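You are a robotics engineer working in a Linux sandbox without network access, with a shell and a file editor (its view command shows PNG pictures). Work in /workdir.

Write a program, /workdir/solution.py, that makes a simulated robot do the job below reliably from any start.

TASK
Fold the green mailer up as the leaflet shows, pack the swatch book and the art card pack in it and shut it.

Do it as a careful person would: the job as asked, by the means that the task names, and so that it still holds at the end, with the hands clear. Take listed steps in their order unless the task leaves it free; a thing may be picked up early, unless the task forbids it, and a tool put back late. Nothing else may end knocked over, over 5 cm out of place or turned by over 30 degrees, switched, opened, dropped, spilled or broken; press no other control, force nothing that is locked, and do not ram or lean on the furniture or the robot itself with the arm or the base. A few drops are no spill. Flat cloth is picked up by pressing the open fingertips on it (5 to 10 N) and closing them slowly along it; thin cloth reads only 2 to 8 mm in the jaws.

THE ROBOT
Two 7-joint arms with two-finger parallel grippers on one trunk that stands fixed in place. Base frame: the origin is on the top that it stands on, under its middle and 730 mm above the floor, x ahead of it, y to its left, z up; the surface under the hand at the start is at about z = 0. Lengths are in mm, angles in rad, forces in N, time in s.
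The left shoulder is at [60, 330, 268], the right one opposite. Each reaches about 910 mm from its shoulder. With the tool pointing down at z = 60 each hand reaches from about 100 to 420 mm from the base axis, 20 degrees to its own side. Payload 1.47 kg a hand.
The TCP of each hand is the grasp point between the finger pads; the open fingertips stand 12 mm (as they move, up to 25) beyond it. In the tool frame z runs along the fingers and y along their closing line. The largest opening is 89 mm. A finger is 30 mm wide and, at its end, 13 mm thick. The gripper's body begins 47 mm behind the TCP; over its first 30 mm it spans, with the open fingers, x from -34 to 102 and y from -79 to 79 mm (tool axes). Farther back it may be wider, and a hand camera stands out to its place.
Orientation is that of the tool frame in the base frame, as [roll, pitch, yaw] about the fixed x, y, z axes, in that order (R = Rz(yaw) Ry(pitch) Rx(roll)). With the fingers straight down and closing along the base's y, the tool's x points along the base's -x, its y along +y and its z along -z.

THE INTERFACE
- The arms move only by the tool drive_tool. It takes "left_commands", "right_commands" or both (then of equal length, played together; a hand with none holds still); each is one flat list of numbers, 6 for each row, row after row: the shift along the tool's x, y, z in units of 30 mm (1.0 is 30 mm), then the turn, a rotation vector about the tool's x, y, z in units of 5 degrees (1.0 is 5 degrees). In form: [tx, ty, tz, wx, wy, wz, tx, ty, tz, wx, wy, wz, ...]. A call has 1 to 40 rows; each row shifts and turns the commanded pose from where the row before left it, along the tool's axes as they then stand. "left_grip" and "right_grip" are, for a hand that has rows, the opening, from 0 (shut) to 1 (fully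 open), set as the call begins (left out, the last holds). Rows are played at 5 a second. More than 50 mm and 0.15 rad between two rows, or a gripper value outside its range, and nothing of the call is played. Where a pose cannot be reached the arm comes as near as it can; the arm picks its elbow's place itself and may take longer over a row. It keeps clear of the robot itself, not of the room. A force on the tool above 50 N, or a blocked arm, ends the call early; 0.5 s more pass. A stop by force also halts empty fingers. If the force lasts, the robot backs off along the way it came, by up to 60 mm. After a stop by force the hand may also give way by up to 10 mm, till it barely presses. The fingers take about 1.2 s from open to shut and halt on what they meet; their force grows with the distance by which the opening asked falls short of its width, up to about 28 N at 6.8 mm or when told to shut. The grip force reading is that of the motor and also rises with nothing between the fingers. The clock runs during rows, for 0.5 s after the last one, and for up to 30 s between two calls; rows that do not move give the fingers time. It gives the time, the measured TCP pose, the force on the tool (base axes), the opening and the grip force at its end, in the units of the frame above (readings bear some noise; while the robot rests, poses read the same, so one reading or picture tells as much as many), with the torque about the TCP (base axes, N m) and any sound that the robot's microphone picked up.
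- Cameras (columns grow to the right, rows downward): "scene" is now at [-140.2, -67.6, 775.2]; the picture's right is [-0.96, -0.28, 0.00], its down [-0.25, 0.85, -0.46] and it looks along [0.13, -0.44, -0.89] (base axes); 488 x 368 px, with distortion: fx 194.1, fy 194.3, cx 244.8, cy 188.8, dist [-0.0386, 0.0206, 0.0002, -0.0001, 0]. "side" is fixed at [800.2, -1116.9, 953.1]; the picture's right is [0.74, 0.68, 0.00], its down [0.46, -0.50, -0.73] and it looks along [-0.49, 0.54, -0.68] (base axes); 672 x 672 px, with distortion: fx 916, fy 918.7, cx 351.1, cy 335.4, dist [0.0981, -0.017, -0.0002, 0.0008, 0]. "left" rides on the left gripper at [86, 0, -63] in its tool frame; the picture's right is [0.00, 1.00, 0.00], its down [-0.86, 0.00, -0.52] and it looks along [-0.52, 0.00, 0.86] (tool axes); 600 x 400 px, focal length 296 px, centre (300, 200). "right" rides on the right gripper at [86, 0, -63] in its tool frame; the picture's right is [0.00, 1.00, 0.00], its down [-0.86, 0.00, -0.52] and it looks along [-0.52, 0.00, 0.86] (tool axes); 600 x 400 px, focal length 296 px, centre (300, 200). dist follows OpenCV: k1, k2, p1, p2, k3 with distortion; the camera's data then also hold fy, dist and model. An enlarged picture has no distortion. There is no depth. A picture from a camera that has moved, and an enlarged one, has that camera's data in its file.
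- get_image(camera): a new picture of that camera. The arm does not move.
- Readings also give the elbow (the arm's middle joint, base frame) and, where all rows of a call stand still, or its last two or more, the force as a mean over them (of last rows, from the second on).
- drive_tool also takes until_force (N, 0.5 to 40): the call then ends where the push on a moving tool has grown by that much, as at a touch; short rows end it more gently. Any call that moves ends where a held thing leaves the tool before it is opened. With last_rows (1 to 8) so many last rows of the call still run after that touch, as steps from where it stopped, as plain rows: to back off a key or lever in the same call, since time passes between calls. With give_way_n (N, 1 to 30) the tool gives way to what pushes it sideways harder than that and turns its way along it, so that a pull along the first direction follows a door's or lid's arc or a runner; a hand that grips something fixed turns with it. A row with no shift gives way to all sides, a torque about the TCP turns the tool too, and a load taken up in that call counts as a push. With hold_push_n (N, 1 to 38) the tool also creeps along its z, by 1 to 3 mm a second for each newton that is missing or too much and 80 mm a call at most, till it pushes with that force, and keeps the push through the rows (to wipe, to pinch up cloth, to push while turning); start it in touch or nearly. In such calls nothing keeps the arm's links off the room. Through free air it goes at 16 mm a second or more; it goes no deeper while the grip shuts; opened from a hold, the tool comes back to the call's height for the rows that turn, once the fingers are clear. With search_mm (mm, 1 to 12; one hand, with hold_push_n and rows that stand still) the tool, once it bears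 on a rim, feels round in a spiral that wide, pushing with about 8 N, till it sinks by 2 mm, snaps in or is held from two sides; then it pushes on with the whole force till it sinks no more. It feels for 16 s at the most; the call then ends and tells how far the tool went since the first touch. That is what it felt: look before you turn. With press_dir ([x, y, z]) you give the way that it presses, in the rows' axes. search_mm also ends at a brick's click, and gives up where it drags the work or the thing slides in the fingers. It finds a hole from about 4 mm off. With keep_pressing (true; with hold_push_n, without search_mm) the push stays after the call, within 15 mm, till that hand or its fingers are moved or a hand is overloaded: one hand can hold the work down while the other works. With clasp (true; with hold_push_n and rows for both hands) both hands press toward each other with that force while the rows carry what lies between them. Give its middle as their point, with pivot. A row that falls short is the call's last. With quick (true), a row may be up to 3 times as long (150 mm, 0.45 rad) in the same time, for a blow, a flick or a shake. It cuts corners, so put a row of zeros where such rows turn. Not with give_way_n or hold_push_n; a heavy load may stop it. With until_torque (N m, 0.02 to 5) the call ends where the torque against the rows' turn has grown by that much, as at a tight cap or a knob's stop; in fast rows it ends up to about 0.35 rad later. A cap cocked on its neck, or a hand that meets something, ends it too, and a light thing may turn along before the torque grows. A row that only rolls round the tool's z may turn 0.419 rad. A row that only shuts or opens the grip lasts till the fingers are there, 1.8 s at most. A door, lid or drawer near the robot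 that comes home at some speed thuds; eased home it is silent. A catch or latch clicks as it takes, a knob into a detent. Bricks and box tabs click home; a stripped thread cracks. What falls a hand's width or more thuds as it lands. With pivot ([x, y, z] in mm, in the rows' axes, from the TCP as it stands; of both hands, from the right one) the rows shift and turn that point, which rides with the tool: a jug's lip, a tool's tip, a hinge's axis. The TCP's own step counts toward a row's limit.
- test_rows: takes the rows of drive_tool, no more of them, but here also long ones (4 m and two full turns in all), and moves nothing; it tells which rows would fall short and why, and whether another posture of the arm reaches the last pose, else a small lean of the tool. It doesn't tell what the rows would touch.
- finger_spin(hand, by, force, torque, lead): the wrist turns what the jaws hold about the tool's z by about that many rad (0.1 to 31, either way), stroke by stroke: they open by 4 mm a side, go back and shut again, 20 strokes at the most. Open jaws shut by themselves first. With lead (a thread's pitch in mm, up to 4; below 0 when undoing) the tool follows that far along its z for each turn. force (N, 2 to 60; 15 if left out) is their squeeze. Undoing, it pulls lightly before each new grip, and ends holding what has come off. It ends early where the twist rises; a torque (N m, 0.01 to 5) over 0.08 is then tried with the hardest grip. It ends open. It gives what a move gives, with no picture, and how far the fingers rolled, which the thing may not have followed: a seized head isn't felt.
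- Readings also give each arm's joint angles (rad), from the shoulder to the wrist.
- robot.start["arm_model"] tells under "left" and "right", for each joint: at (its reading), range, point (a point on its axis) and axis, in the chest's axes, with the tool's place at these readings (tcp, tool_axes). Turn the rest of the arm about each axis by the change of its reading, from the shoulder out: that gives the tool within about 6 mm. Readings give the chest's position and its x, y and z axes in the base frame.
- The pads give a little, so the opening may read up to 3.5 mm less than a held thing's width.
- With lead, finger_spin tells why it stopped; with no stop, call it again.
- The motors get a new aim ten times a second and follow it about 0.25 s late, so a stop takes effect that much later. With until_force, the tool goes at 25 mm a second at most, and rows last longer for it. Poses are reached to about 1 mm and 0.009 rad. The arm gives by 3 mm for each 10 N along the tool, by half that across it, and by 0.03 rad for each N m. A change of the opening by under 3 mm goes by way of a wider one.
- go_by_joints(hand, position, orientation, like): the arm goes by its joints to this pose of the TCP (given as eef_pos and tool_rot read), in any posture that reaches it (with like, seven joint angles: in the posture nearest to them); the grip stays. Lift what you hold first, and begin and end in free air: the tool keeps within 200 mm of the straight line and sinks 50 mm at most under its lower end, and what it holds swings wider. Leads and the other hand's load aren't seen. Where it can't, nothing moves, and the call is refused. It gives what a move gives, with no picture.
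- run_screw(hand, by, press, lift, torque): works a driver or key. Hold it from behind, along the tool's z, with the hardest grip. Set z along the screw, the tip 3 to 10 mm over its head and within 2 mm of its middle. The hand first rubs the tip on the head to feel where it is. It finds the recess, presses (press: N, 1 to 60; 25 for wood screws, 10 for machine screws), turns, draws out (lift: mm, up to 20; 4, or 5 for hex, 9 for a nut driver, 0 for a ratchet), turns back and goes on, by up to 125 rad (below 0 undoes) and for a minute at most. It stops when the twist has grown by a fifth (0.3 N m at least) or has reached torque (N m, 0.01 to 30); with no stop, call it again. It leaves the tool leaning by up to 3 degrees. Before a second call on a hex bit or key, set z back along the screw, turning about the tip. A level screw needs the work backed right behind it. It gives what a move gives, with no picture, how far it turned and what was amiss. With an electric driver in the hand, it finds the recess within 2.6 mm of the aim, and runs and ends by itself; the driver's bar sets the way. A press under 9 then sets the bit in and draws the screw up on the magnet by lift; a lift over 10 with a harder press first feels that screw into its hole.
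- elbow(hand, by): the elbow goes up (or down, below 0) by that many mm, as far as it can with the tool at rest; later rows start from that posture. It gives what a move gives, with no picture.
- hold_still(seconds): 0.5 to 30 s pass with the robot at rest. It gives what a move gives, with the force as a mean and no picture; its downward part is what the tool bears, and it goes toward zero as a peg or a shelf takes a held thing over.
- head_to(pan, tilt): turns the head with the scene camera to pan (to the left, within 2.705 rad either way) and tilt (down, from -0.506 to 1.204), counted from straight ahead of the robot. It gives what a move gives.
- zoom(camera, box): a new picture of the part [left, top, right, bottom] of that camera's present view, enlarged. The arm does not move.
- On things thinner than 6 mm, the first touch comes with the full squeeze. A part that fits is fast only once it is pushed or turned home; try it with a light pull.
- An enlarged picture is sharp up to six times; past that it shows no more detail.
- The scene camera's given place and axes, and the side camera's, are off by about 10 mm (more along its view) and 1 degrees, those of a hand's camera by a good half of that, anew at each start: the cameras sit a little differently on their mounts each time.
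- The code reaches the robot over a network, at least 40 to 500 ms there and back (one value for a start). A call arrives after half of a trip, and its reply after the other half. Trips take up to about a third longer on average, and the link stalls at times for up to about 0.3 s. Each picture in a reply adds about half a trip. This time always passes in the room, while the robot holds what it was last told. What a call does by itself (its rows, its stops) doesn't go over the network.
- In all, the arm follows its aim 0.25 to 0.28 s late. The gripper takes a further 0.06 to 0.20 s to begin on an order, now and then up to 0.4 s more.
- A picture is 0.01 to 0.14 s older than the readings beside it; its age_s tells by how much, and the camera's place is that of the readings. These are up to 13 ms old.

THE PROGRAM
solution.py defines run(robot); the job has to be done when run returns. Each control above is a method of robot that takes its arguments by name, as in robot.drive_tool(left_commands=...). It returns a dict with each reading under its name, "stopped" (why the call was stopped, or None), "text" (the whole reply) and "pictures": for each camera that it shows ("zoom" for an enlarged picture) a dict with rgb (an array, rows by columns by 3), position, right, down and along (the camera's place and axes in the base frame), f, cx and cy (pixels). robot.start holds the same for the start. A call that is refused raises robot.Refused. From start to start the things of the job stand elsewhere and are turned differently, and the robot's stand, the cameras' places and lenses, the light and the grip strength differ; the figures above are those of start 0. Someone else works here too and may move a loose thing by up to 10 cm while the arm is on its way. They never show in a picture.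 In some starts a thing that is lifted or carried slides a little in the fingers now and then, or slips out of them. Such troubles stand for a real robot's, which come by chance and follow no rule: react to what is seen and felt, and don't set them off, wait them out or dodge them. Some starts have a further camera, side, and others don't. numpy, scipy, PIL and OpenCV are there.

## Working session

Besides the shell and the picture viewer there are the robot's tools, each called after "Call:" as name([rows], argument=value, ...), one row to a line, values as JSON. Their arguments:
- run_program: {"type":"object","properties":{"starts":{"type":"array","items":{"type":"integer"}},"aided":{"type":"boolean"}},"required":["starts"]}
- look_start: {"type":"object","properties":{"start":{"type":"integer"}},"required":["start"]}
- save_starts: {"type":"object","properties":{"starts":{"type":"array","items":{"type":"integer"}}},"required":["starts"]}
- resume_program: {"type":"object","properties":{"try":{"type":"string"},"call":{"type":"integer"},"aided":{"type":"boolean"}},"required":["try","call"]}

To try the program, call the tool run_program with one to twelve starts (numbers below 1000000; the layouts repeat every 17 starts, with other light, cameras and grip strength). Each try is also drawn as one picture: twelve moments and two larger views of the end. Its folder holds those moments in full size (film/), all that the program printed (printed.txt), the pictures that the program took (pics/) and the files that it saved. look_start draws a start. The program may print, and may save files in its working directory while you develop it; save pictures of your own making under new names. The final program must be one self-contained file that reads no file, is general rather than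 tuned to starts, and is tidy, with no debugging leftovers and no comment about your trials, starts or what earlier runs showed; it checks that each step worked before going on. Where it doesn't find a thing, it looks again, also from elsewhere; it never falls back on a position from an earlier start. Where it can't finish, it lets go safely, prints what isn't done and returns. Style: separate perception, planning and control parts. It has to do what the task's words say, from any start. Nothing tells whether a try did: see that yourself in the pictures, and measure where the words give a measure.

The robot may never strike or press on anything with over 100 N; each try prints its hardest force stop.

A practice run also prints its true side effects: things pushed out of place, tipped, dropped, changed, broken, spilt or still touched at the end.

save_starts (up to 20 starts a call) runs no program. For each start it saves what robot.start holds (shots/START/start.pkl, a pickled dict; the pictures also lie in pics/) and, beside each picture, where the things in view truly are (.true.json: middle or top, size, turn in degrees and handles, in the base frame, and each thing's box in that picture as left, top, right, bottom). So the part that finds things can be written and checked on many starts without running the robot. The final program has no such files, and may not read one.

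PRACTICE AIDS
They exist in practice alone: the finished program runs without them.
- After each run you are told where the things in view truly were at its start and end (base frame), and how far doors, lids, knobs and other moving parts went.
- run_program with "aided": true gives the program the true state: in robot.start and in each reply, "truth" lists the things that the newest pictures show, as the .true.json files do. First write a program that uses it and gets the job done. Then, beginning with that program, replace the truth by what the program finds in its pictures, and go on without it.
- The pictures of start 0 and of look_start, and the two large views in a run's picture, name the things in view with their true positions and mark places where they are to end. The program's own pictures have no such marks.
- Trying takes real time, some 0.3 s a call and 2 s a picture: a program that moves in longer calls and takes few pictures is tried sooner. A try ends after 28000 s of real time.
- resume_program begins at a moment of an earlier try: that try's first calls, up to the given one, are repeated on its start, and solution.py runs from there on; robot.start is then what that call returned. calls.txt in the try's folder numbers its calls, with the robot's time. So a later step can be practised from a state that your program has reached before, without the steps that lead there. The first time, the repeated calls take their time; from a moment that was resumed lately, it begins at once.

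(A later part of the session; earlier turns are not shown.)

```bash
cd /workdir; cat src/00_geometry.py src/10_models.py src/20_views.py
```

```text
"""Fold the green mailer, pack the swatch book and the art card pack in it, and shut it.

Parts: geometry, models, perception, planning, control, and the job itself.
Lengths are in mm and angles in degrees, joint angles in rad. Poses are 4 x 4 matrices.
An arm or a side of the box is +1 (left) or -1 (right).
"""
from dataclasses import dataclass, field, replace
from functools import partial
from itertools import product

import cv2
import numpy as np
from numpy.linalg import inv, norm
from scipy.spatial.transform import Rotation


class Trouble(Exception):
    """A step could not be planned or did not go as planned."""


# ======================================================================================
# Geometry
# ======================================================================================

X, Y, Z = np.eye(3)


def unit(v):
    return np.asarray(v, float) / norm(v)


def turn(axis, angle):
    return Rotation.from_rotvec(np.asarray(axis, float) * np.radians(angle)).as_matrix()


def heading(angle):
    return np.array([np.cos(np.radians(angle)), np.sin(np.radians(angle)), 0.0])


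def bearing(v):
    return np.degrees(np.arctan2(v[1], v[0]))


def wrap(angle, period=360):
    return (angle + period / 2) % period - period / 2


def pose(axes=np.eye(3), position=(0, 0, 0)):
    out = np.eye(4)
    out[:3, :3], out[:3, 3] = axes, position
    return out


def flat_pose(x, y, yaw):
    return pose(turn(Z, yaw), (x, y, 0))


def turn_about(point, axis, angle):
    axes = turn(axis, angle)
    return pose(axes, point - axes @ point)


def moved(frame, shift):
    return pose(frame[:3, :3], frame[:3, 3] + shift)


def placed(axes, point, feature):
    """The pose with these axes that brings its own point `feature` to `point`."""
    return pose(axes, np.asarray(point, float) - axes @ np.asarray(feature, float))


def apply(frame, points):
    return np.asarray(points, float) @ frame[:3, :3].T + frame[:3, 3]


def axes_from(z, y):
    z = unit(z)
    y = unit(y - z * np.dot(y, z))
    return np.column_stack([np.cross(y, z), y, z])


def difference(a, b):
    """Shift (base axes) and rotation vector (a's axes) that lead from pose a to pose b."""
    return b[:3, 3] - a[:3, 3], Rotation.from_matrix(a[:3, :3].T @ b[:3, :3]).as_rotvec()


def subdivided(way, step, angle):
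    """The way with poses put in between, at most `step` mm and `angle` rad apart."""
    out = [way[0]]
    for a, b in zip(way, way[1:]):
        shift, spin = difference(a, b)
        n = max(1, int(np.ceil(max(norm(shift) / step, norm(spin) / angle) - 1e-6)))
        parts = np.arange(1, n + 1)[:, None] / n
        spins = Rotation.from_rotvec(parts * spin).as_matrix()
        out += [pose(a[:3, :3] @ r, a[:3, 3] + k * shift) for r, k in zip(spins, parts)]
    return out


def segment_distance(points, a, b):
    along = np.clip((points - a) @ (b - a) / np.dot(b - a, b - a), 0, 1)
    return norm(points - a - along[..., None] * (b - a), axis=-1)


def block_corners(block):
    return np.array(list(product(block[0:2], block[2:4], block[4:6])), float)


def block_distance(points, blocks):
    """Signed distance of each point to the nearest block (x0, x1, y0, y1, z0, z1)."""
    out = np.maximum(blocks[:, 0::2] - points[..., None, :], points[..., None, :] - blocks[:, 1::2])
    return (norm(np.maximum(out, 0), axis=-1) + np.minimum(out.max(-1), 0)).min(-1)


# ======================================================================================
# Models: the robot
# ======================================================================================

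ARM_NAME = {1: "left", -1: "right"}
LINKS = np.array([[0, 0, 0], [0, 0, 0], [0, 0, 293], [52.5, 0, 0], [-77.5, 0, 342.5],
                  [0, 0, 0], [-76, 0, 97]], float)
FLANGE_TO_TCP = 149.8
JOINT_LOW = np.array([-3.054, -2.024, -3.054, -0.052, -3.054, -1.658, -3.054])
JOINT_HIGH = np.array([3.054, 2.059, 3.054, 3.159, 3.054, 3.106, 3.054])
FULL_OPENING = 89.0
HAND_CAMERA = np.array([86.0, 0, -63])
MAST = [(np.array([0.0, 0, 0]), np.array([0.0, 0, 55]), 47),
        (np.array([-65.0, 0, 78]), np.array([52.0, 0, 78]), 34),
        (np.array([10.0, 0, 90]), np.array([-150.0, 0, 700]), 22)]


def shoulder(arm):
    return np.array([60.0, 330.0 * arm, 268.0])


def column(arm):
    """The fixed post under a shoulder as a capsule."""
    return shoulder(arm) * [1, 1, 0], shoulder(arm), 63


def shoulder_sweep(arm):
    """The space that a shoulder may take up as it turns, as a capsule."""
    return shoulder(arm), shoulder(arm) + 60 * Z, 115


def kinematics(arm, joints):
    """Tool axes, TCP, joint axes and joint points for a batch of postures (n x 7)."""
    n = len(joints)
    axes, point = np.tile(np.eye(3), (n, 1, 1)), np.tile(shoulder(arm), (n, 1))
    joint_axes, joint_points = np.empty((n, 7, 3)), np.empty((n, 7, 3))
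    cos, sin = np.cos(joints)[..., None], np.sin(joints)[..., None]
    for i in range(7):
        point = point + axes @ LINKS[i]
        a, b, about, sign = (2, 0, 1, 1) if i % 2 else (0, 1, 2, -arm)
        joint_axes[:, i], joint_points[:, i] = sign * axes[:, :, about], point
        u, v = axes[:, :, a].copy(), axes[:, :, b].copy()
        axes[:, :, a] = cos[:, i] * u + sign * sin[:, i] * v
        axes[:, :, b] = cos[:, i] * v - sign * sin[:, i] * u
    return axes * [-1, -1, 1], point + axes[:, :, 2] * FLANGE_TO_TCP, joint_axes, joint_points


def arm_balls(arm, joints):
    """Centres (n x k x 3) and radii of balls that fill an arm from shoulder to palm."""
    axes, tcp, joint_axes, points = kinematics(arm, joints)
    side, tool = -arm * joint_axes, axes[:, :, 2]
    forearm = points[:, 5] - 250 * side[:, 4]
    spine = [(points[:, 1], 0, 0), (points[:, 1] + 75 * side[:, 1], 50, 1),
             (points[:, 1] + 130 * side[:, 2], 58, 2), (points[:, 2] - 80 * side[:, 2], 55, 2),
             (points[:, 3] + 50 * side[:, 3], 52, 2), (points[:, 3] - 70 * side[:, 3], 50, 3),
             (forearm - 50 * side[:, 3], 50, 3), (forearm + 90 * side[:, 4], 48, 2),
             (points[:, 5] - 70 * side[:, 5] - 70 * side[:, 4], 40, 3), (points[:, 5] - 60 * side[:, 5], 42, 2),
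             (points[:, 5] + 35 * side[:, 5], 48, 2), (points[:, 6] - 100 * tool, 46, 2), (tcp - 105 * tool, 48, 4)]
    centres, radii = [], []
    for (a, _, _), (b, radius, count) in zip(spine, spine[1:]):
        centres += [a + k / count * (b - a) for k in range(1, count + 1)]
        radii += [radius] * count
    return np.stack(centres, 1), np.array(radii, float)


def tip_length(opening):
    """How far the fingertips stand beyond the TCP."""
    return np.sqrt(55 ** 2 - (opening / 2 - 8.985) ** 2) - 29.84


TIP = tip_length(0)


def hand_blocks(opening):
    """The gripper with its camera as blocks in the tool frame."""
    t, o = tip_length(opening), opening / 2
    blocks = [[-22, 28, -51, 51, -100, -47], [-31, 36, -52, 52, -165, -100], [-56, -30, -15, 15, -124, -80],
              [70, 108, -15, 15, -100, -50], [31, 80, -8, 8, -130, -85]]
    finger = [(16, o, o + 6.3, t - 40, t), (8, o, o + 13, t - 40, t - 8), (14, o, o + 16, t - 55, t - 40),
              (14, o + 4, o + 30, t - 68, t - 54), (7, 64, 85, -76, -44), (7, 50, 70, -90, -72)]
    for side, (x, y0, y1, z0, z1) in product((1, -1), finger):
        blocks.append([-x, x, *sorted((side * y0, side * y1)), z0, z1])
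    return np.array(blocks, float)


def hand_balls(axes, tcp, opening):
    """Centres (n x k x 3) and radii of balls that fill the gripper at n poses."""
    t, o = tip_length(opening), opening / 2
    balls = [(0, 0, -75, 42), (-40, 0, -100, 24), (55, 0, -105, 20), (89, 0, -75, 28)]
    for side in (1, -1):
        balls += [(0, side * (o + 3), t - 14, 15), (0, side * (o + 8), t - 45, 18), (0, side * 62, -62, 24)]
    balls = np.array(balls)
    return balls[:, :3] @ axes.transpose(0, 2, 1) + tcp[:, None], balls[:, 3]


# ======================================================================================
# Models: the mailer and the things that go in it
# ======================================================================================
# The mailer's frame lies under the middle of its base: x along the long side, y toward
# the lid. Each panel is described where it lies in the flat blank.

CARD = 3.0
HALF_LENGTH, HALF_DEPTH = 88.3, 54.0
FRONT_EDGE, LID_CREASE, TUCK_CREASE, TUCK_EDGE = -114.0, 115.2, 219.5, 274.0
EAR_CREASE, WING_CREASE, FLAP_EDGE = 84.8, 77.0, 217.4
BLANK_MIDDLE = np.array([0.0, 45, 0])

# Each thing's frame lies under its middle, with x along its long side.
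ITEMS = ("swatch book", "art card pack")
ITEM_SIZE = np.array([92.0, 53.0, 17.5])
ITEM_POINTS = np.array(list(product(np.linspace(-0.5, 0.5, 7), np.linspace(-0.5, 0.5, 4), (0, 1)))) * ITEM_SIZE


@dataclass
class Panel:
    parent: str
    hinge: np.ndarray
    axis: np.ndarray
    outline: np.ndarray

    def samples(self, step):
        """Points that cover the panel's middle plane, its rim included."""
        low, high = self.outline.min(0), self.outline.max(0)
        contour = self.outline.astype(np.float32)
        points = [p for p in product(np.arange(low[0], high[0], step), np.arange(low[1], high[1], step))
                  if cv2.pointPolygonTest(contour, p, False) > 0]
        for a, b in zip(self.outline, np.roll(self.outline, -1, 0)):
            points += list(np.linspace(a, b, int(norm(b - a) / step) + 1, endpoint=False))
        return np.column_stack([points, np.full(len(points), CARD / 2)])


def sided(name, side):
    return f"{name} {ARM_NAME[side]}"


def make_panels():
    """The panels, parents first, with outlines that run counter-clockwise."""
    def panel(parent, hinge, axis, outline):
        outline = np.array(outline, float)
        if cv2.contourArea(outline.astype(np.float32), True) < 0:
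            outline = outline[::-1]
        return Panel(parent, np.array([*hinge, CARD / 2]), axis, outline)

    def symmetric(half, flip):
        return half + [tuple(np.multiply(p, flip)) for p in half[::-1]]

    def across(*half):
        return symmetric(list(half), (-1, 1))

    panels = {
        "base": panel("", (0, 0), X, across((HALF_LENGTH, -HALF_DEPTH), (HALF_LENGTH, HALF_DEPTH))),
        "front": panel("base", (0, -HALF_DEPTH), -X, across(
            (EAR_CREASE, -HALF_DEPTH), (EAR_CREASE, FRONT_EDGE), (10, FRONT_EDGE), (8.5, -108.5), (3.5, -104.5))),
        "back": panel("base", (0, HALF_DEPTH), X, across((EAR_CREASE, HALF_DEPTH), (EAR_CREASE, LID_CREASE))),
        "lid": panel("back", (0, LID_CREASE), X, across((WING_CREASE, LID_CREASE), (WING_CREASE, TUCK_CREASE))),
        "tuck": panel("lid", (0, TUCK_CREASE), X, across((72.5, TUCK_CREASE), (72.5, 254), (67, 268), (53, TUCK_EDGE))),
    }
    ear = [(EAR_CREASE, 56), (133.5, 56), (133.5, 97.5), (109.3, 110.5), (EAR_CREASE, 113)]
    wing = [(WING_CREASE, 117), (88, 119), (100, 126), (116, 141), (128, 161), (128, 194), (WING_CREASE, 212)]
    inner = [(156.1, 51), (213.5, 48), (213.5, 38), (FLAP_EDGE, 38), (FLAP_EDGE, 18), (213.5, 18)]
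    for side in (1, -1):
        for name, parent, outline in (
                ("back ear", "back", ear),
                ("front ear", "front", [(x, -y) for x, y in ear]),
                ("wing", "lid", wing),
                ("outer", "base", symmetric([(HALF_LENGTH, HALF_DEPTH), (149.3, HALF_DEPTH)], (1, -1))),
                ("top", sided("outer", side), symmetric([(149.3, 51), (156.1, 51)], (1, -1))),
                ("inner", sided("top", side), symmetric(inner, (1, -1)))):
            panels[sided(name, side)] = panel(parent, (side * outline[0][0], 0), -side * Y,
                                              [(side * x, y) for x, y in outline])
    return panels


PANELS = make_panels()
FOLDS = list(PANELS)[1:]
PANEL_POINTS = {name: panel.samples(12) for name, panel in PANELS.items()}


def panel_frame(name, folds):
    """Takes a panel from its place in the flat blank to its place at these folds."""
    panel = PANELS[name]
    if not panel.parent:
        return np.eye(4)
    return panel_frame(panel.parent, folds) @ turn_about(panel.hinge, panel.axis, folds.get(name, 0))


@dataclass
class Mailer:
    frame: np.ndarray
    folds: dict = field(default_factory=lambda: dict.fromkeys(FOLDS, 0.0))

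    @property
    def centre(self):
        return self.frame[:3, 3]

    @property
    def yaw(self):
        return bearing(self.frame[:3, 0])

    def folded(self, folds):
        return Mailer(self.frame, {**self.folds, **folds})

    def frames(self):
        out = {}
        for name, panel in PANELS.items():
            out[name] = (out[panel.parent] @ turn_about(panel.hinge, panel.axis, self.folds[name])
                         if panel.parent else self.frame)
        return out

    def points(self):
        return np.vstack([apply(frame, PANEL_POINTS[name]) for name, frame in self.frames().items()])


# ======================================================================================
# Perception: pictures
# ======================================================================================

GREEN = 0.045


def small_motion(vector):
    """A shift in mm and a rotation vector in degrees as a pose."""
    return pose(Rotation.from_rotvec(np.radians(vector[3:])).as_matrix(), vector[:3])


def sample(image, pixels):
    """The image's values at any array of pixel places; nan outside it."""
    flat = pixels.reshape(-1, 2).astype(np.float32)
    padded = np.vstack([flat, np.zeros((-len(flat) % 256 or 256, 2), np.float32)]).reshape(-1, 256, 2)
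    values = cv2.remap(image, padded, None, cv2.INTER_LINEAR, borderMode=cv2.BORDER_CONSTANT,
                       borderValue=(np.nan,) * 4)
    return values.reshape(-1, *image.shape[2:])[:len(flat)].reshape(pixels.shape[:-1] + image.shape[2:])


def fill(image, polygon, value=1):
    cv2.fillPoly(image, [np.round(np.clip(polygon, -5000, 5000) * 16).astype(np.int32)], value, shift=4)


class View:
    """One picture without distortion, with its camera's place and what of the robot stands in it."""

    def __init__(self, camera, picture, mounts, balls, blocks):
        self.camera, self.mounts = camera, mounts
        self.rgb = np.asarray(picture["rgb"], np.float32)
        self.stated = pose(np.column_stack([picture[k] for k in ("right", "down", "along")]), picture["position"])
        self.focal, self.middle = picture["f"], np.array([picture["cx"], picture["cy"]]) - 0.5
        self.refresh()
        red, green, blue = cv2.split(cv2.GaussianBlur(self.rgb, (0, 0), 0.8))
        self.green = (green - np.maximum(red, blue)) / (red + green + blue + 40)
        self.robot_depth = self.draw_robot(balls, blocks)

    def refresh(self):
        """Takes over what is known by now of how the camera sits on its mount."""
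        self.frame = self.stated @ small_motion(self.mounts[self.camera])

    @property
    def place(self):
        return self.frame[:3, 3]

    @property
    def shape(self):
        return self.rgb.shape[:2]

    def local(self, points):
        return (points - self.place) @ self.frame[:3, :3]

    def project(self, points):
        local = self.local(points)
        return local[..., :2] / np.maximum(local[..., 2:], 5) * self.focal + self.middle

    def on_level(self, pixels, height):
        """Where the rays through pixels meet a level plane."""
        flat = (np.asarray(pixels, float) - self.middle) / self.focal
        rays = np.concatenate([flat, np.ones_like(flat[..., :1])], -1) @ self.frame[:3, :3].T
        return self.place + rays * (height - self.place[2]) / np.minimum(rays[..., 2:], -1e-3)

    def shows(self, points):
        pixels = self.project(points)
        return ((pixels > 2) & (pixels < np.array(self.shape[::-1]) - 3)).all(-1) & (self.local(points)[..., 2] > 40)

    def draw_robot(self, balls, blocks):
        """For each pixel, how far off the nearest part of the robot is that may cover it."""
        ring = np.array([heading(a) for a in range(0, 360, 30)])
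        shapes = list(blocks)
        for centre, radius in zip(*balls):
            ray = centre - self.place
            if norm(ray) > radius + 40:
                shapes.append(centre + 1.12 * (radius + 4) * ring @ axes_from(ray, [0.1, 0.7, 0.7] * np.ones(3)).T)
        depth = np.full(self.shape, np.inf, np.float32)
        for shape in sorted(shapes, key=lambda points: -norm(points.mean(0) - self.place)):
            if self.local(shape)[:, 2].min() > 8:
                hull = cv2.convexHull(self.project(shape).astype(np.float32))[:, 0]
                fill(depth, hull, float(norm(shape.mean(0) - self.place)))
        return cv2.erode(depth, np.ones((9, 9), np.uint8))

    def evidence(self, point, covers=()):
        """+1 where the picture is green, -1 where it is not, 0 where things near `point` may be hidden."""
        out = np.where(self.robot_depth < norm(point - self.place) + 130, 0, -1).astype(np.float32)
        for corners in covers:
            fill(out, cv2.convexHull(self.project(corners).astype(np.float32))[:, 0], 0)
        out[self.green > GREEN] = 1
        return out
```

```bash
cd /workdir; cat src/22_mailer_sight.py src/30_postures.py
```

```text
# ======================================================================================
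# Perception: the mailer
# ======================================================================================

def find_blank(views):
    """The flat blank from its green outline anywhere on the table, and the share of it that shows."""
    step, half = 6.0, 54
    xs, ys = np.arange(-380, 760, step), np.arange(-1000, 1000, step)
    grid = np.stack([*np.meshgrid(xs, ys), np.full((len(ys), len(xs)), CARD)], -1)
    votes = np.zeros(grid.shape[:2], np.float32)
    for view in views:
        votes += np.nan_to_num(sample(view.evidence(np.array([600.0, 0, -200])), view.project(grid))) * view.shows(grid)
    votes = np.clip(votes, -1, 1)
    best = (-np.inf, None)
    for yaw in range(0, 360, 4):
        shape = np.zeros((2 * half + 1,) * 2, np.float32)
        for panel in PANELS.values():
            fill(shape, panel.outline @ turn(Z, yaw)[:2, :2].T / step + half)
        rim = cv2.dilate(shape, np.ones((9, 9), np.uint8)) - shape
        scores = cv2.matchTemplate(votes, shape - rim * 0.7, cv2.TM_CCORR) / (shape.sum() + 0.7 * rim.sum())
        row, col = np.unravel_index(scores.argmax(), scores.shape)
        if scores[row, col] > best[0]:
            best = (scores[row, col], flat_pose(xs[col + half], ys[row + half], yaw))
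    return Mailer(best[1]), best[0]


def rim_points(panel, step=4.0):
    """Points along a panel's outline, and for each a point 1 mm further along."""
    points, ahead = [], []
    for a, b in zip(panel.outline, np.roll(panel.outline, -1, 0)):
        n = int(norm(b - a) / step)
        for k in np.arange(1, n) / max(n, 1):
            points.append(a + k * (b - a))
            ahead.append(points[-1] + unit(b - a))
    return np.array([points, ahead])


RIMS = {name: rim_points(panel) for name, panel in PANELS.items()}


def lineage(name):
    """A panel's fold and the folds that carry it."""
    return [name] + lineage(PANELS[name].parent) if PANELS[name].parent else []


def facing(view, frame, flat):
    """Points of a panel on the face that the view sees, and +1 if that is the inner face."""
    inner = (view.place - frame[:3, 3]) @ frame[:3, 2] > CARD / 2
    return flat @ frame[:3, :2].T + frame[:3, 3] + frame[:3, 2] * CARD * inner, 1 if inner else -1


def silhouette(view, frames, shrink=1, canvas=None):
    if canvas is None:
        canvas = np.zeros([n // shrink for n in view.shape], np.float32)
    for name, frame in frames.items():
        fill(canvas, (view.project(facing(view, frame, PANELS[name].outline)[0]) + 0.5) / shrink - 0.5)
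    return canvas


def outline_in_view(view, frames):
    """The rim points at which green should end in the picture: places, pixels, normals, panels."""
    found = []
    for index, (name, frame) in enumerate(frames.items()):
        points, sense = facing(view, frame, RIMS[name])
        pixels = view.project(points)
        along = pixels[1] - pixels[0]
        normals = sense * np.column_stack([-along[:, 1], along[:, 0]]) / (norm(along, axis=1)[:, None] + 1e-9)
        found.append((points[0], pixels[0], normals, np.full(len(normals), index)))
    points, pixels, normals, panels = (np.concatenate(part) for part in zip(*found))
    cover = sample(silhouette(view, frames), pixels[:, None] + normals[:, None] * [[-2.5], [2.5], [5]])
    keep = view.shows(points) & (cover[:, 0] > 0.9) & (cover[:, 1:] < 0.1).all(1)
    return points[keep], pixels[keep], normals[keep], panels[keep]


def green_edges(view, evidence, pixels, normals, reach):
    """How far along each normal green really ends, within `reach` pixels; nan where it does not show."""
    offsets = np.arange(-reach - 3.0, reach + 3.5)
    profile = np.nan_to_num(sample(evidence, pixels[:, None] + normals[:, None] * offsets[:, None]))
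    inside = (profile[:, :-5] > 0.5) & (profile[:, 1:-4] > 0.5) & (profile[:, 2:-3] > 0)
    outside = (profile[:, 3:-2] <= 0) & (profile[:, 4:-1] < -0.5) & (profile[:, 5:] < -0.5)
    places = offsets[2:-3] + 0.5
    distance = np.where(inside & outside, np.abs(places), np.inf)
    rough = places[distance.argmin(1)]
    fine = rough[:, None] + np.arange(-2.5, 2.6, 0.5)
    red = sample(view.rgb, pixels[:, None] + normals[:, None] * fine[..., None])[..., 0]
    rise = np.maximum(np.nan_to_num(np.diff(red, axis=1)), 0) ** 2 + 0.5
    exact = (rise * (fine[:, 1:] - 0.25)).sum(1) / rise.sum(1)
    return np.where(np.isfinite(distance.min(1)), exact, np.nan)


def edge_effects(view, mailer, frames, points, normals, panels):
    """Pixels that each edge moves along its normal per unit of pose, of folds and of the camera's seat."""
    local = view.local(points)
    slope = np.column_stack([normals, -(normals * local[:, :2]).sum(1) / local[:, 2]]) * view.focal / local[:, 2:]
    pull = slope @ view.frame[:3, :3].T

    def turning(axis, through):
        return np.radians((pull * np.cross(axis, points - through)).sum(1))

    columns = [pull[:, 0], pull[:, 1], turning(Z, mailer.centre)]
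    for name in FOLDS:
        carried = np.array([name in lineage(other) for other in PANELS])[panels]
        columns.append(carried * turning(frames[name][:3, :3] @ PANELS[name].axis,
                                         apply(frames[name], PANELS[name].hinge)))
    return np.column_stack(columns), np.hstack([-slope, np.radians(np.cross(slope, local))])


def fit_mailer(views, guess, doubt, covers=(), reaches=(16, 12, 8, 6, 4, 3), seat_doubt=None):
    """Pulls a guess onto the green edges in the views.

    `doubt` is how far off x, y, yaw and each fold may be. With `seat_doubt`, which tells the
    same for each camera's seat on its mount, the seats are corrected too."""
    cameras = list(seat_doubt or ())
    mounts = views[0].mounts
    first = np.concatenate([[*guess.centre[:2], guess.yaw], [guess.folds[name] for name in FOLDS]]
                           + [mounts[camera] for camera in cameras])
    spread = np.concatenate([doubt] + [seat_doubt[camera] for camera in cameras])
    evidence = [view.evidence(guess.centre, covers) for view in views]
    state, mailer, own = first.copy(), guess, len(doubt)
    for reach in reaches:
        frames = mailer.frames()
        normal, pull = np.diag(spread ** -2.0), (first - state) / spread ** 2
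        for view, seen in zip(views, evidence):
            points, pixels, normals, panels = outline_in_view(view, frames)
            miss = green_edges(view, seen, pixels, normals, reach)
            ok = np.isfinite(miss)
            effects = np.zeros((ok.sum(), len(state)))
            effects[:, :own], seat = edge_effects(view, mailer, frames, points[ok], normals[ok], panels[ok])
            if view.camera in cameras:
                at = own + 6 * cameras.index(view.camera)
                effects[:, at:at + 6] = seat
            weights = 0.25 / (1 + (3 * miss[ok] / reach) ** 2)
            normal += effects.T @ (effects * weights[:, None])
            pull += effects.T @ (weights * miss[ok])
        state += np.linalg.solve(normal, pull)
        mailer = Mailer(flat_pose(*state[:3]), dict(zip(FOLDS, state[3:own])))
        for k, camera in enumerate(cameras):
            mounts[camera] = state[own + 6 * k:own + 6 * k + 6].copy()
        for view in views:
            view.refresh()
    return mailer


# ======================================================================================
# Planning: postures and free motion
# ======================================================================================

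AMPLE = 30.0


@dataclass
class Room:
    """What one arm has to keep clear of, how far to its side there is room, and its own opening."""
    other_centres: np.ndarray
    other_radii: np.ndarray
    things: np.ndarray
    width: float
    opening: float


BARE_ROOM = Room(np.array([-900 * Z]), np.ones(1), np.array([-900 * Z]), 465, 0)


@dataclass
class Transfer:
    """Rows out of the present place, a move by joints to entry[0], then rows along entry."""
    margin: float
    exit: list
    joints: np.ndarray
    entry: list


def converge(arm, joints, target, steps):
    """Least joint motion toward a pose, as the arm makes it; also the mm that remain."""
    for _ in range(steps):
        axes, tcp, joint_axes, points = kinematics(arm, joints)
        spin = Rotation.from_matrix(target[:3, :3] @ axes.transpose(0, 2, 1)).as_rotvec()
        error = np.hstack([(target[:3, 3] - tcp) / 1000, spin])[..., None]
        effect = np.concatenate([np.cross(joint_axes, tcp[:, None] - points) / 1000, joint_axes], 2)
        step = (effect @ np.linalg.solve(effect.transpose(0, 2, 1) @ effect + 1e-6 * np.eye(6), error))[..., 0]
        joints = joints + step * np.minimum(1, 0.5 / (np.abs(step).max(1, keepdims=True) + 1e-9))
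    return joints, 1000 * norm(error[:, :3, 0], axis=1) + 100 * norm(error[:, 3:, 0], axis=1)


def postures(arm, target):
    """A spread of the postures in which the arm reaches a pose."""
    toward = -arm * np.radians(bearing(target[:3, 3] - 200 * target[:3, 2] - shoulder(arm)))
    seeds = [(toward - swivel, lean, swivel, 2.0, 0, 1.1, roll)
             for swivel, lean, roll in product(np.linspace(-1.5, 1.5, 9), (-0.4, 0.4), (-2.1, 0, 2.1))]
    joints, left = converge(arm, np.array(seeds), target, 16)
    joints[:, 0::2] = wrap(joints[:, 0::2], 2 * np.pi)
    usable = (left < 1) & (joints > JOINT_LOW + 0.05).all(1) & (joints < JOINT_HIGH - 0.05).all(1)
    joints = joints[usable & (joints[:, 3] < 2.9) & (joints[:, 5] > 0.05)]
    return joints[np.unique(np.round(joints / 0.2), axis=0, return_index=True)[1]]


def track(arm, joints, way):
    """The postures (poses x starts x 7) that rows along a way lead through, and their worst miss."""
    passed, miss = [], np.zeros(len(joints))
    for target in subdivided(way, 35, 0.15):
        joints, left = converge(arm, joints, target, 2)
        passed.append(joints)
        miss = np.maximum(miss, left)
    return np.array(passed), miss


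def ball_gap(centres, radii, others, other_radii):
    flat = centres.reshape(-1, 3)
    squared = (flat ** 2).sum(1)[:, None] + (others ** 2).sum(1) - 2 * flat @ others.T
    gaps = (np.sqrt(np.maximum(squared, 0)) - other_radii).min(1)
    return (gaps.reshape(centres.shape[:2]) - radii).min(1)


def capsule_gap(centres, radii, capsules):
    return np.min([(segment_distance(centres, a, b) - radius - radii).min(1) for a, b, radius in capsules], 0)


def stand_gap(centres, radii, room):
    """Gap to the space round the robot's own patch of table, where a leaflet or a wall may stand."""
    x, y, z = np.moveaxis(centres, -1, 0)
    before = np.minimum(0.8 * (365 + 0.73 * z - x), 590 - x)
    behind = np.minimum(0.8 * (30 + 0.73 * z + x), 300 + x)
    return (np.min([before, behind, room.width - np.abs(y)], 0) - radii).min(1)


def arm_margin(arm, joints, room):
    """By how many mm each posture keeps the arm, without its hand, within bounds."""
    _, tcp, _, points = kinematics(arm, joints)
    centres, radii = arm_balls(arm, joints)
    ahead, aside, up = (points[:, 3] * [1, arm, 1]).T
    return np.min([
        np.hypot(np.maximum(ahead + 70, 0), np.maximum(480 - aside, 0)) - 130,
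        np.maximum(440, arm * tcp[:, 1] - 130) - aside, ahead + 150, up - 380,
        300 * np.minimum(joints - JOINT_LOW, JOINT_HIGH - joints).min(1), 200 * joints[:, 5],
        capsule_gap(centres, radii, MAST), capsule_gap(centres[:, -10:], radii[-10:], [column(-arm)]),
        stand_gap(centres, radii, room) + 10,
        ball_gap(centres[:, :-2], radii[:-2], room.other_centres, room.other_radii)], 0)


def hand_margin(axes, tcp, room):
    """By how many mm the hand clears everything in passing."""
    centres, radii = hand_balls(axes, tcp, room.opening)
    return np.min([capsule_gap(centres, radii, MAST + [column(1), column(-1)]),
                   stand_gap(centres, radii, room),
                   (centres[..., 2] - radii).min(1) - 25, ball_gap(centres, radii, room.things, 0),
                   ball_gap(centres, radii, room.other_centres, room.other_radii)], 0)


def way_margin(arm, joints, way, room):
    """The least arm margin along a way for each starting posture, and the postures at its end."""
    passed, miss = track(arm, joints, way)
    margin = arm_margin(arm, passed.reshape(-1, 7), room).reshape(passed.shape[:2]).min(0)
    return np.where(miss < 12, margin, -1000), passed[-1]


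def passing_margin(way, room):
    poses = np.array(subdivided(way, 30, 0.2))
    return hand_margin(poses[:, :3, :3], poses[:, :3, 3], room).min()


def swing_margin(arm, start, ends, room):
    """The least margin of arm and hand on a move by joints from one posture to each of several.

    A start that is already tight is held against the move less and less as it goes."""
    parts = np.linspace(0, 1, 13)[:-1, None, None]
    joints = (start + parts * (ends - start)).reshape(-1, 7)
    axes, tcp = kinematics(arm, joints)[:2]
    first, last = tcp[0], kinematics(arm, ends)[1]
    margins = [arm_margin(arm, joints, room) + 10, hand_margin(axes, tcp, room) - 10]
    margins = np.reshape(margins, (2, len(parts), -1))
    margins[0] += np.maximum(AMPLE - margins[0, 0], 0) * (1 - parts[..., 0])
    tcp = tcp.reshape(len(parts), -1, 3)
    astray = 170 - norm(tcp - (first + parts * (last - first)), axis=2)
    sunk = tcp[..., 2] - np.minimum(first[2], last[:, 2]) + 45
    return np.min([*margins, astray, 2 * sunk], 0)[1:].min(0)


def drawn_out(arm, tool, radius):
    """The pose moved away from the arm's own shoulder to at least this radius."""
    out = (tool[:3, 3] - shoulder(arm)) * [1, 1, 0]
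    return moved(tool, out * max(0, radius / norm(out) - 1))


def raised(tool, height):
    return moved(tool, Z * max(0, height - tool[2, 3]))


def upright(tool):
    axis = np.cross(tool[:3, 2], -Z)
    angle = np.degrees(np.arctan2(norm(axis), -tool[2, 2]))
    return pose(turn(axis / max(norm(axis), 1e-9), angle) @ tool[:3, :3], tool[:3, 3])


def side_ways(arm, tool, height):
    """Short ways from a pose out into free air, the plainest first."""
    over = raised(tool, height)
    wide = drawn_out(arm, over, 320)
    homeward = moved(wide, 0.6 * (np.array([330, 170 * arm, max(height, 200)]) - wide[:3, 3]))
    return [[over], [over, wide], [over, upright(wide)], [over, homeward], [over, upright(homeward)],
            [moved(over, 80 * Z)], [moved(over, 80 * Z), raised(homeward, over[2, 3] + 80)]]


def plan_transfer(arm, joints, tool, way, room, height=0, quick=False):
    """The clearest transfer to the start of a way, in a posture that also suits the way itself."""
    best = Transfer(-np.inf, [], joints, [])
    exits = [([], joints, np.inf)]
    for out in side_ways(arm, tool, tool[2, 3] + 40)[:0 if quick else None]:
        margin, after = way_margin(arm, joints[None], [tool] + out, room)
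        exits.append((out, after[0], min(margin[0], passing_margin(out, room)) + 10))
    for rank, entry in enumerate(side_ways(arm, way[0], height)[:3 if quick else None]):
        entry = entry[::-1]
        ends = postures(arm, entry[0])
        limit = passing_margin(entry, room) + 10
        if not len(ends) or limit < best.margin:
            continue
        own = np.minimum(way_margin(arm, ends, entry + way, room)[0], min(limit, AMPLE))
        keep = np.argsort(-own)[:14]
        ends, own = ends[keep], own[keep]
        for order, (out, start, out_margin) in enumerate(exits):
            if min(own[0], out_margin) < best.margin:
                continue
            margin = np.minimum(np.minimum(own, out_margin), swing_margin(arm, start, ends, room))
            cost = 2 * np.abs(ends[:, 2]) + np.abs(ends - start).max(1) + 0.5 * (rank + order)
            k = np.argmax(margin - cost)
            if margin[k] - cost[k] > best.margin:
                best = Transfer(margin[k] - cost[k], out, ends[k], entry + way[:1])
            if best.margin > min(own[0], AMPLE) - 8:
                break
        if best.margin > AMPLE - 12:
            break
    return best


def looking_poses(camera, target):
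    """Tool poses that hold the hand camera at a place with a target in its clear view."""
    view = unit(np.subtract(target, camera))
    level = unit(np.cross(Z, view))
    return [placed(axes_from(turn(y, 22) @ view, y), camera, HAND_CAMERA) for y in (-level, level)]


def perch(arm):
    """Where an idle hand waits: high beside the work, with its camera on it."""
    return looking_poses((420, 270 * arm, 410), (220, 0, 40))[1]


def high_perch(arm):
    """Where an idle hand waits while the other one reaches over to its side."""
    return moved(perch(arm), (0, 90 * arm, 110))


def way_quality(arm, way, room):
    """The margin that the best posture keeps on a way, the hand's to the robot's own stand included."""
    starts = postures(arm, way[0])
    if not len(starts):
        return -np.inf
    poses = np.array(subdivided(way, 30, 0.2))
    centres, radii = hand_balls(poses[:, :3, :3], poses[:, :3, 3], room.opening)
    return min(way_margin(arm, starts, way, room)[0].max(), stand_gap(centres, radii, room).min() + 25,
               capsule_gap(centres, radii, MAST + [column(1), column(-1), shoulder_sweep(-arm)]).min() + 5,
               ball_gap(centres, radii, room.other_centres, room.other_radii).min() + 5)
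```

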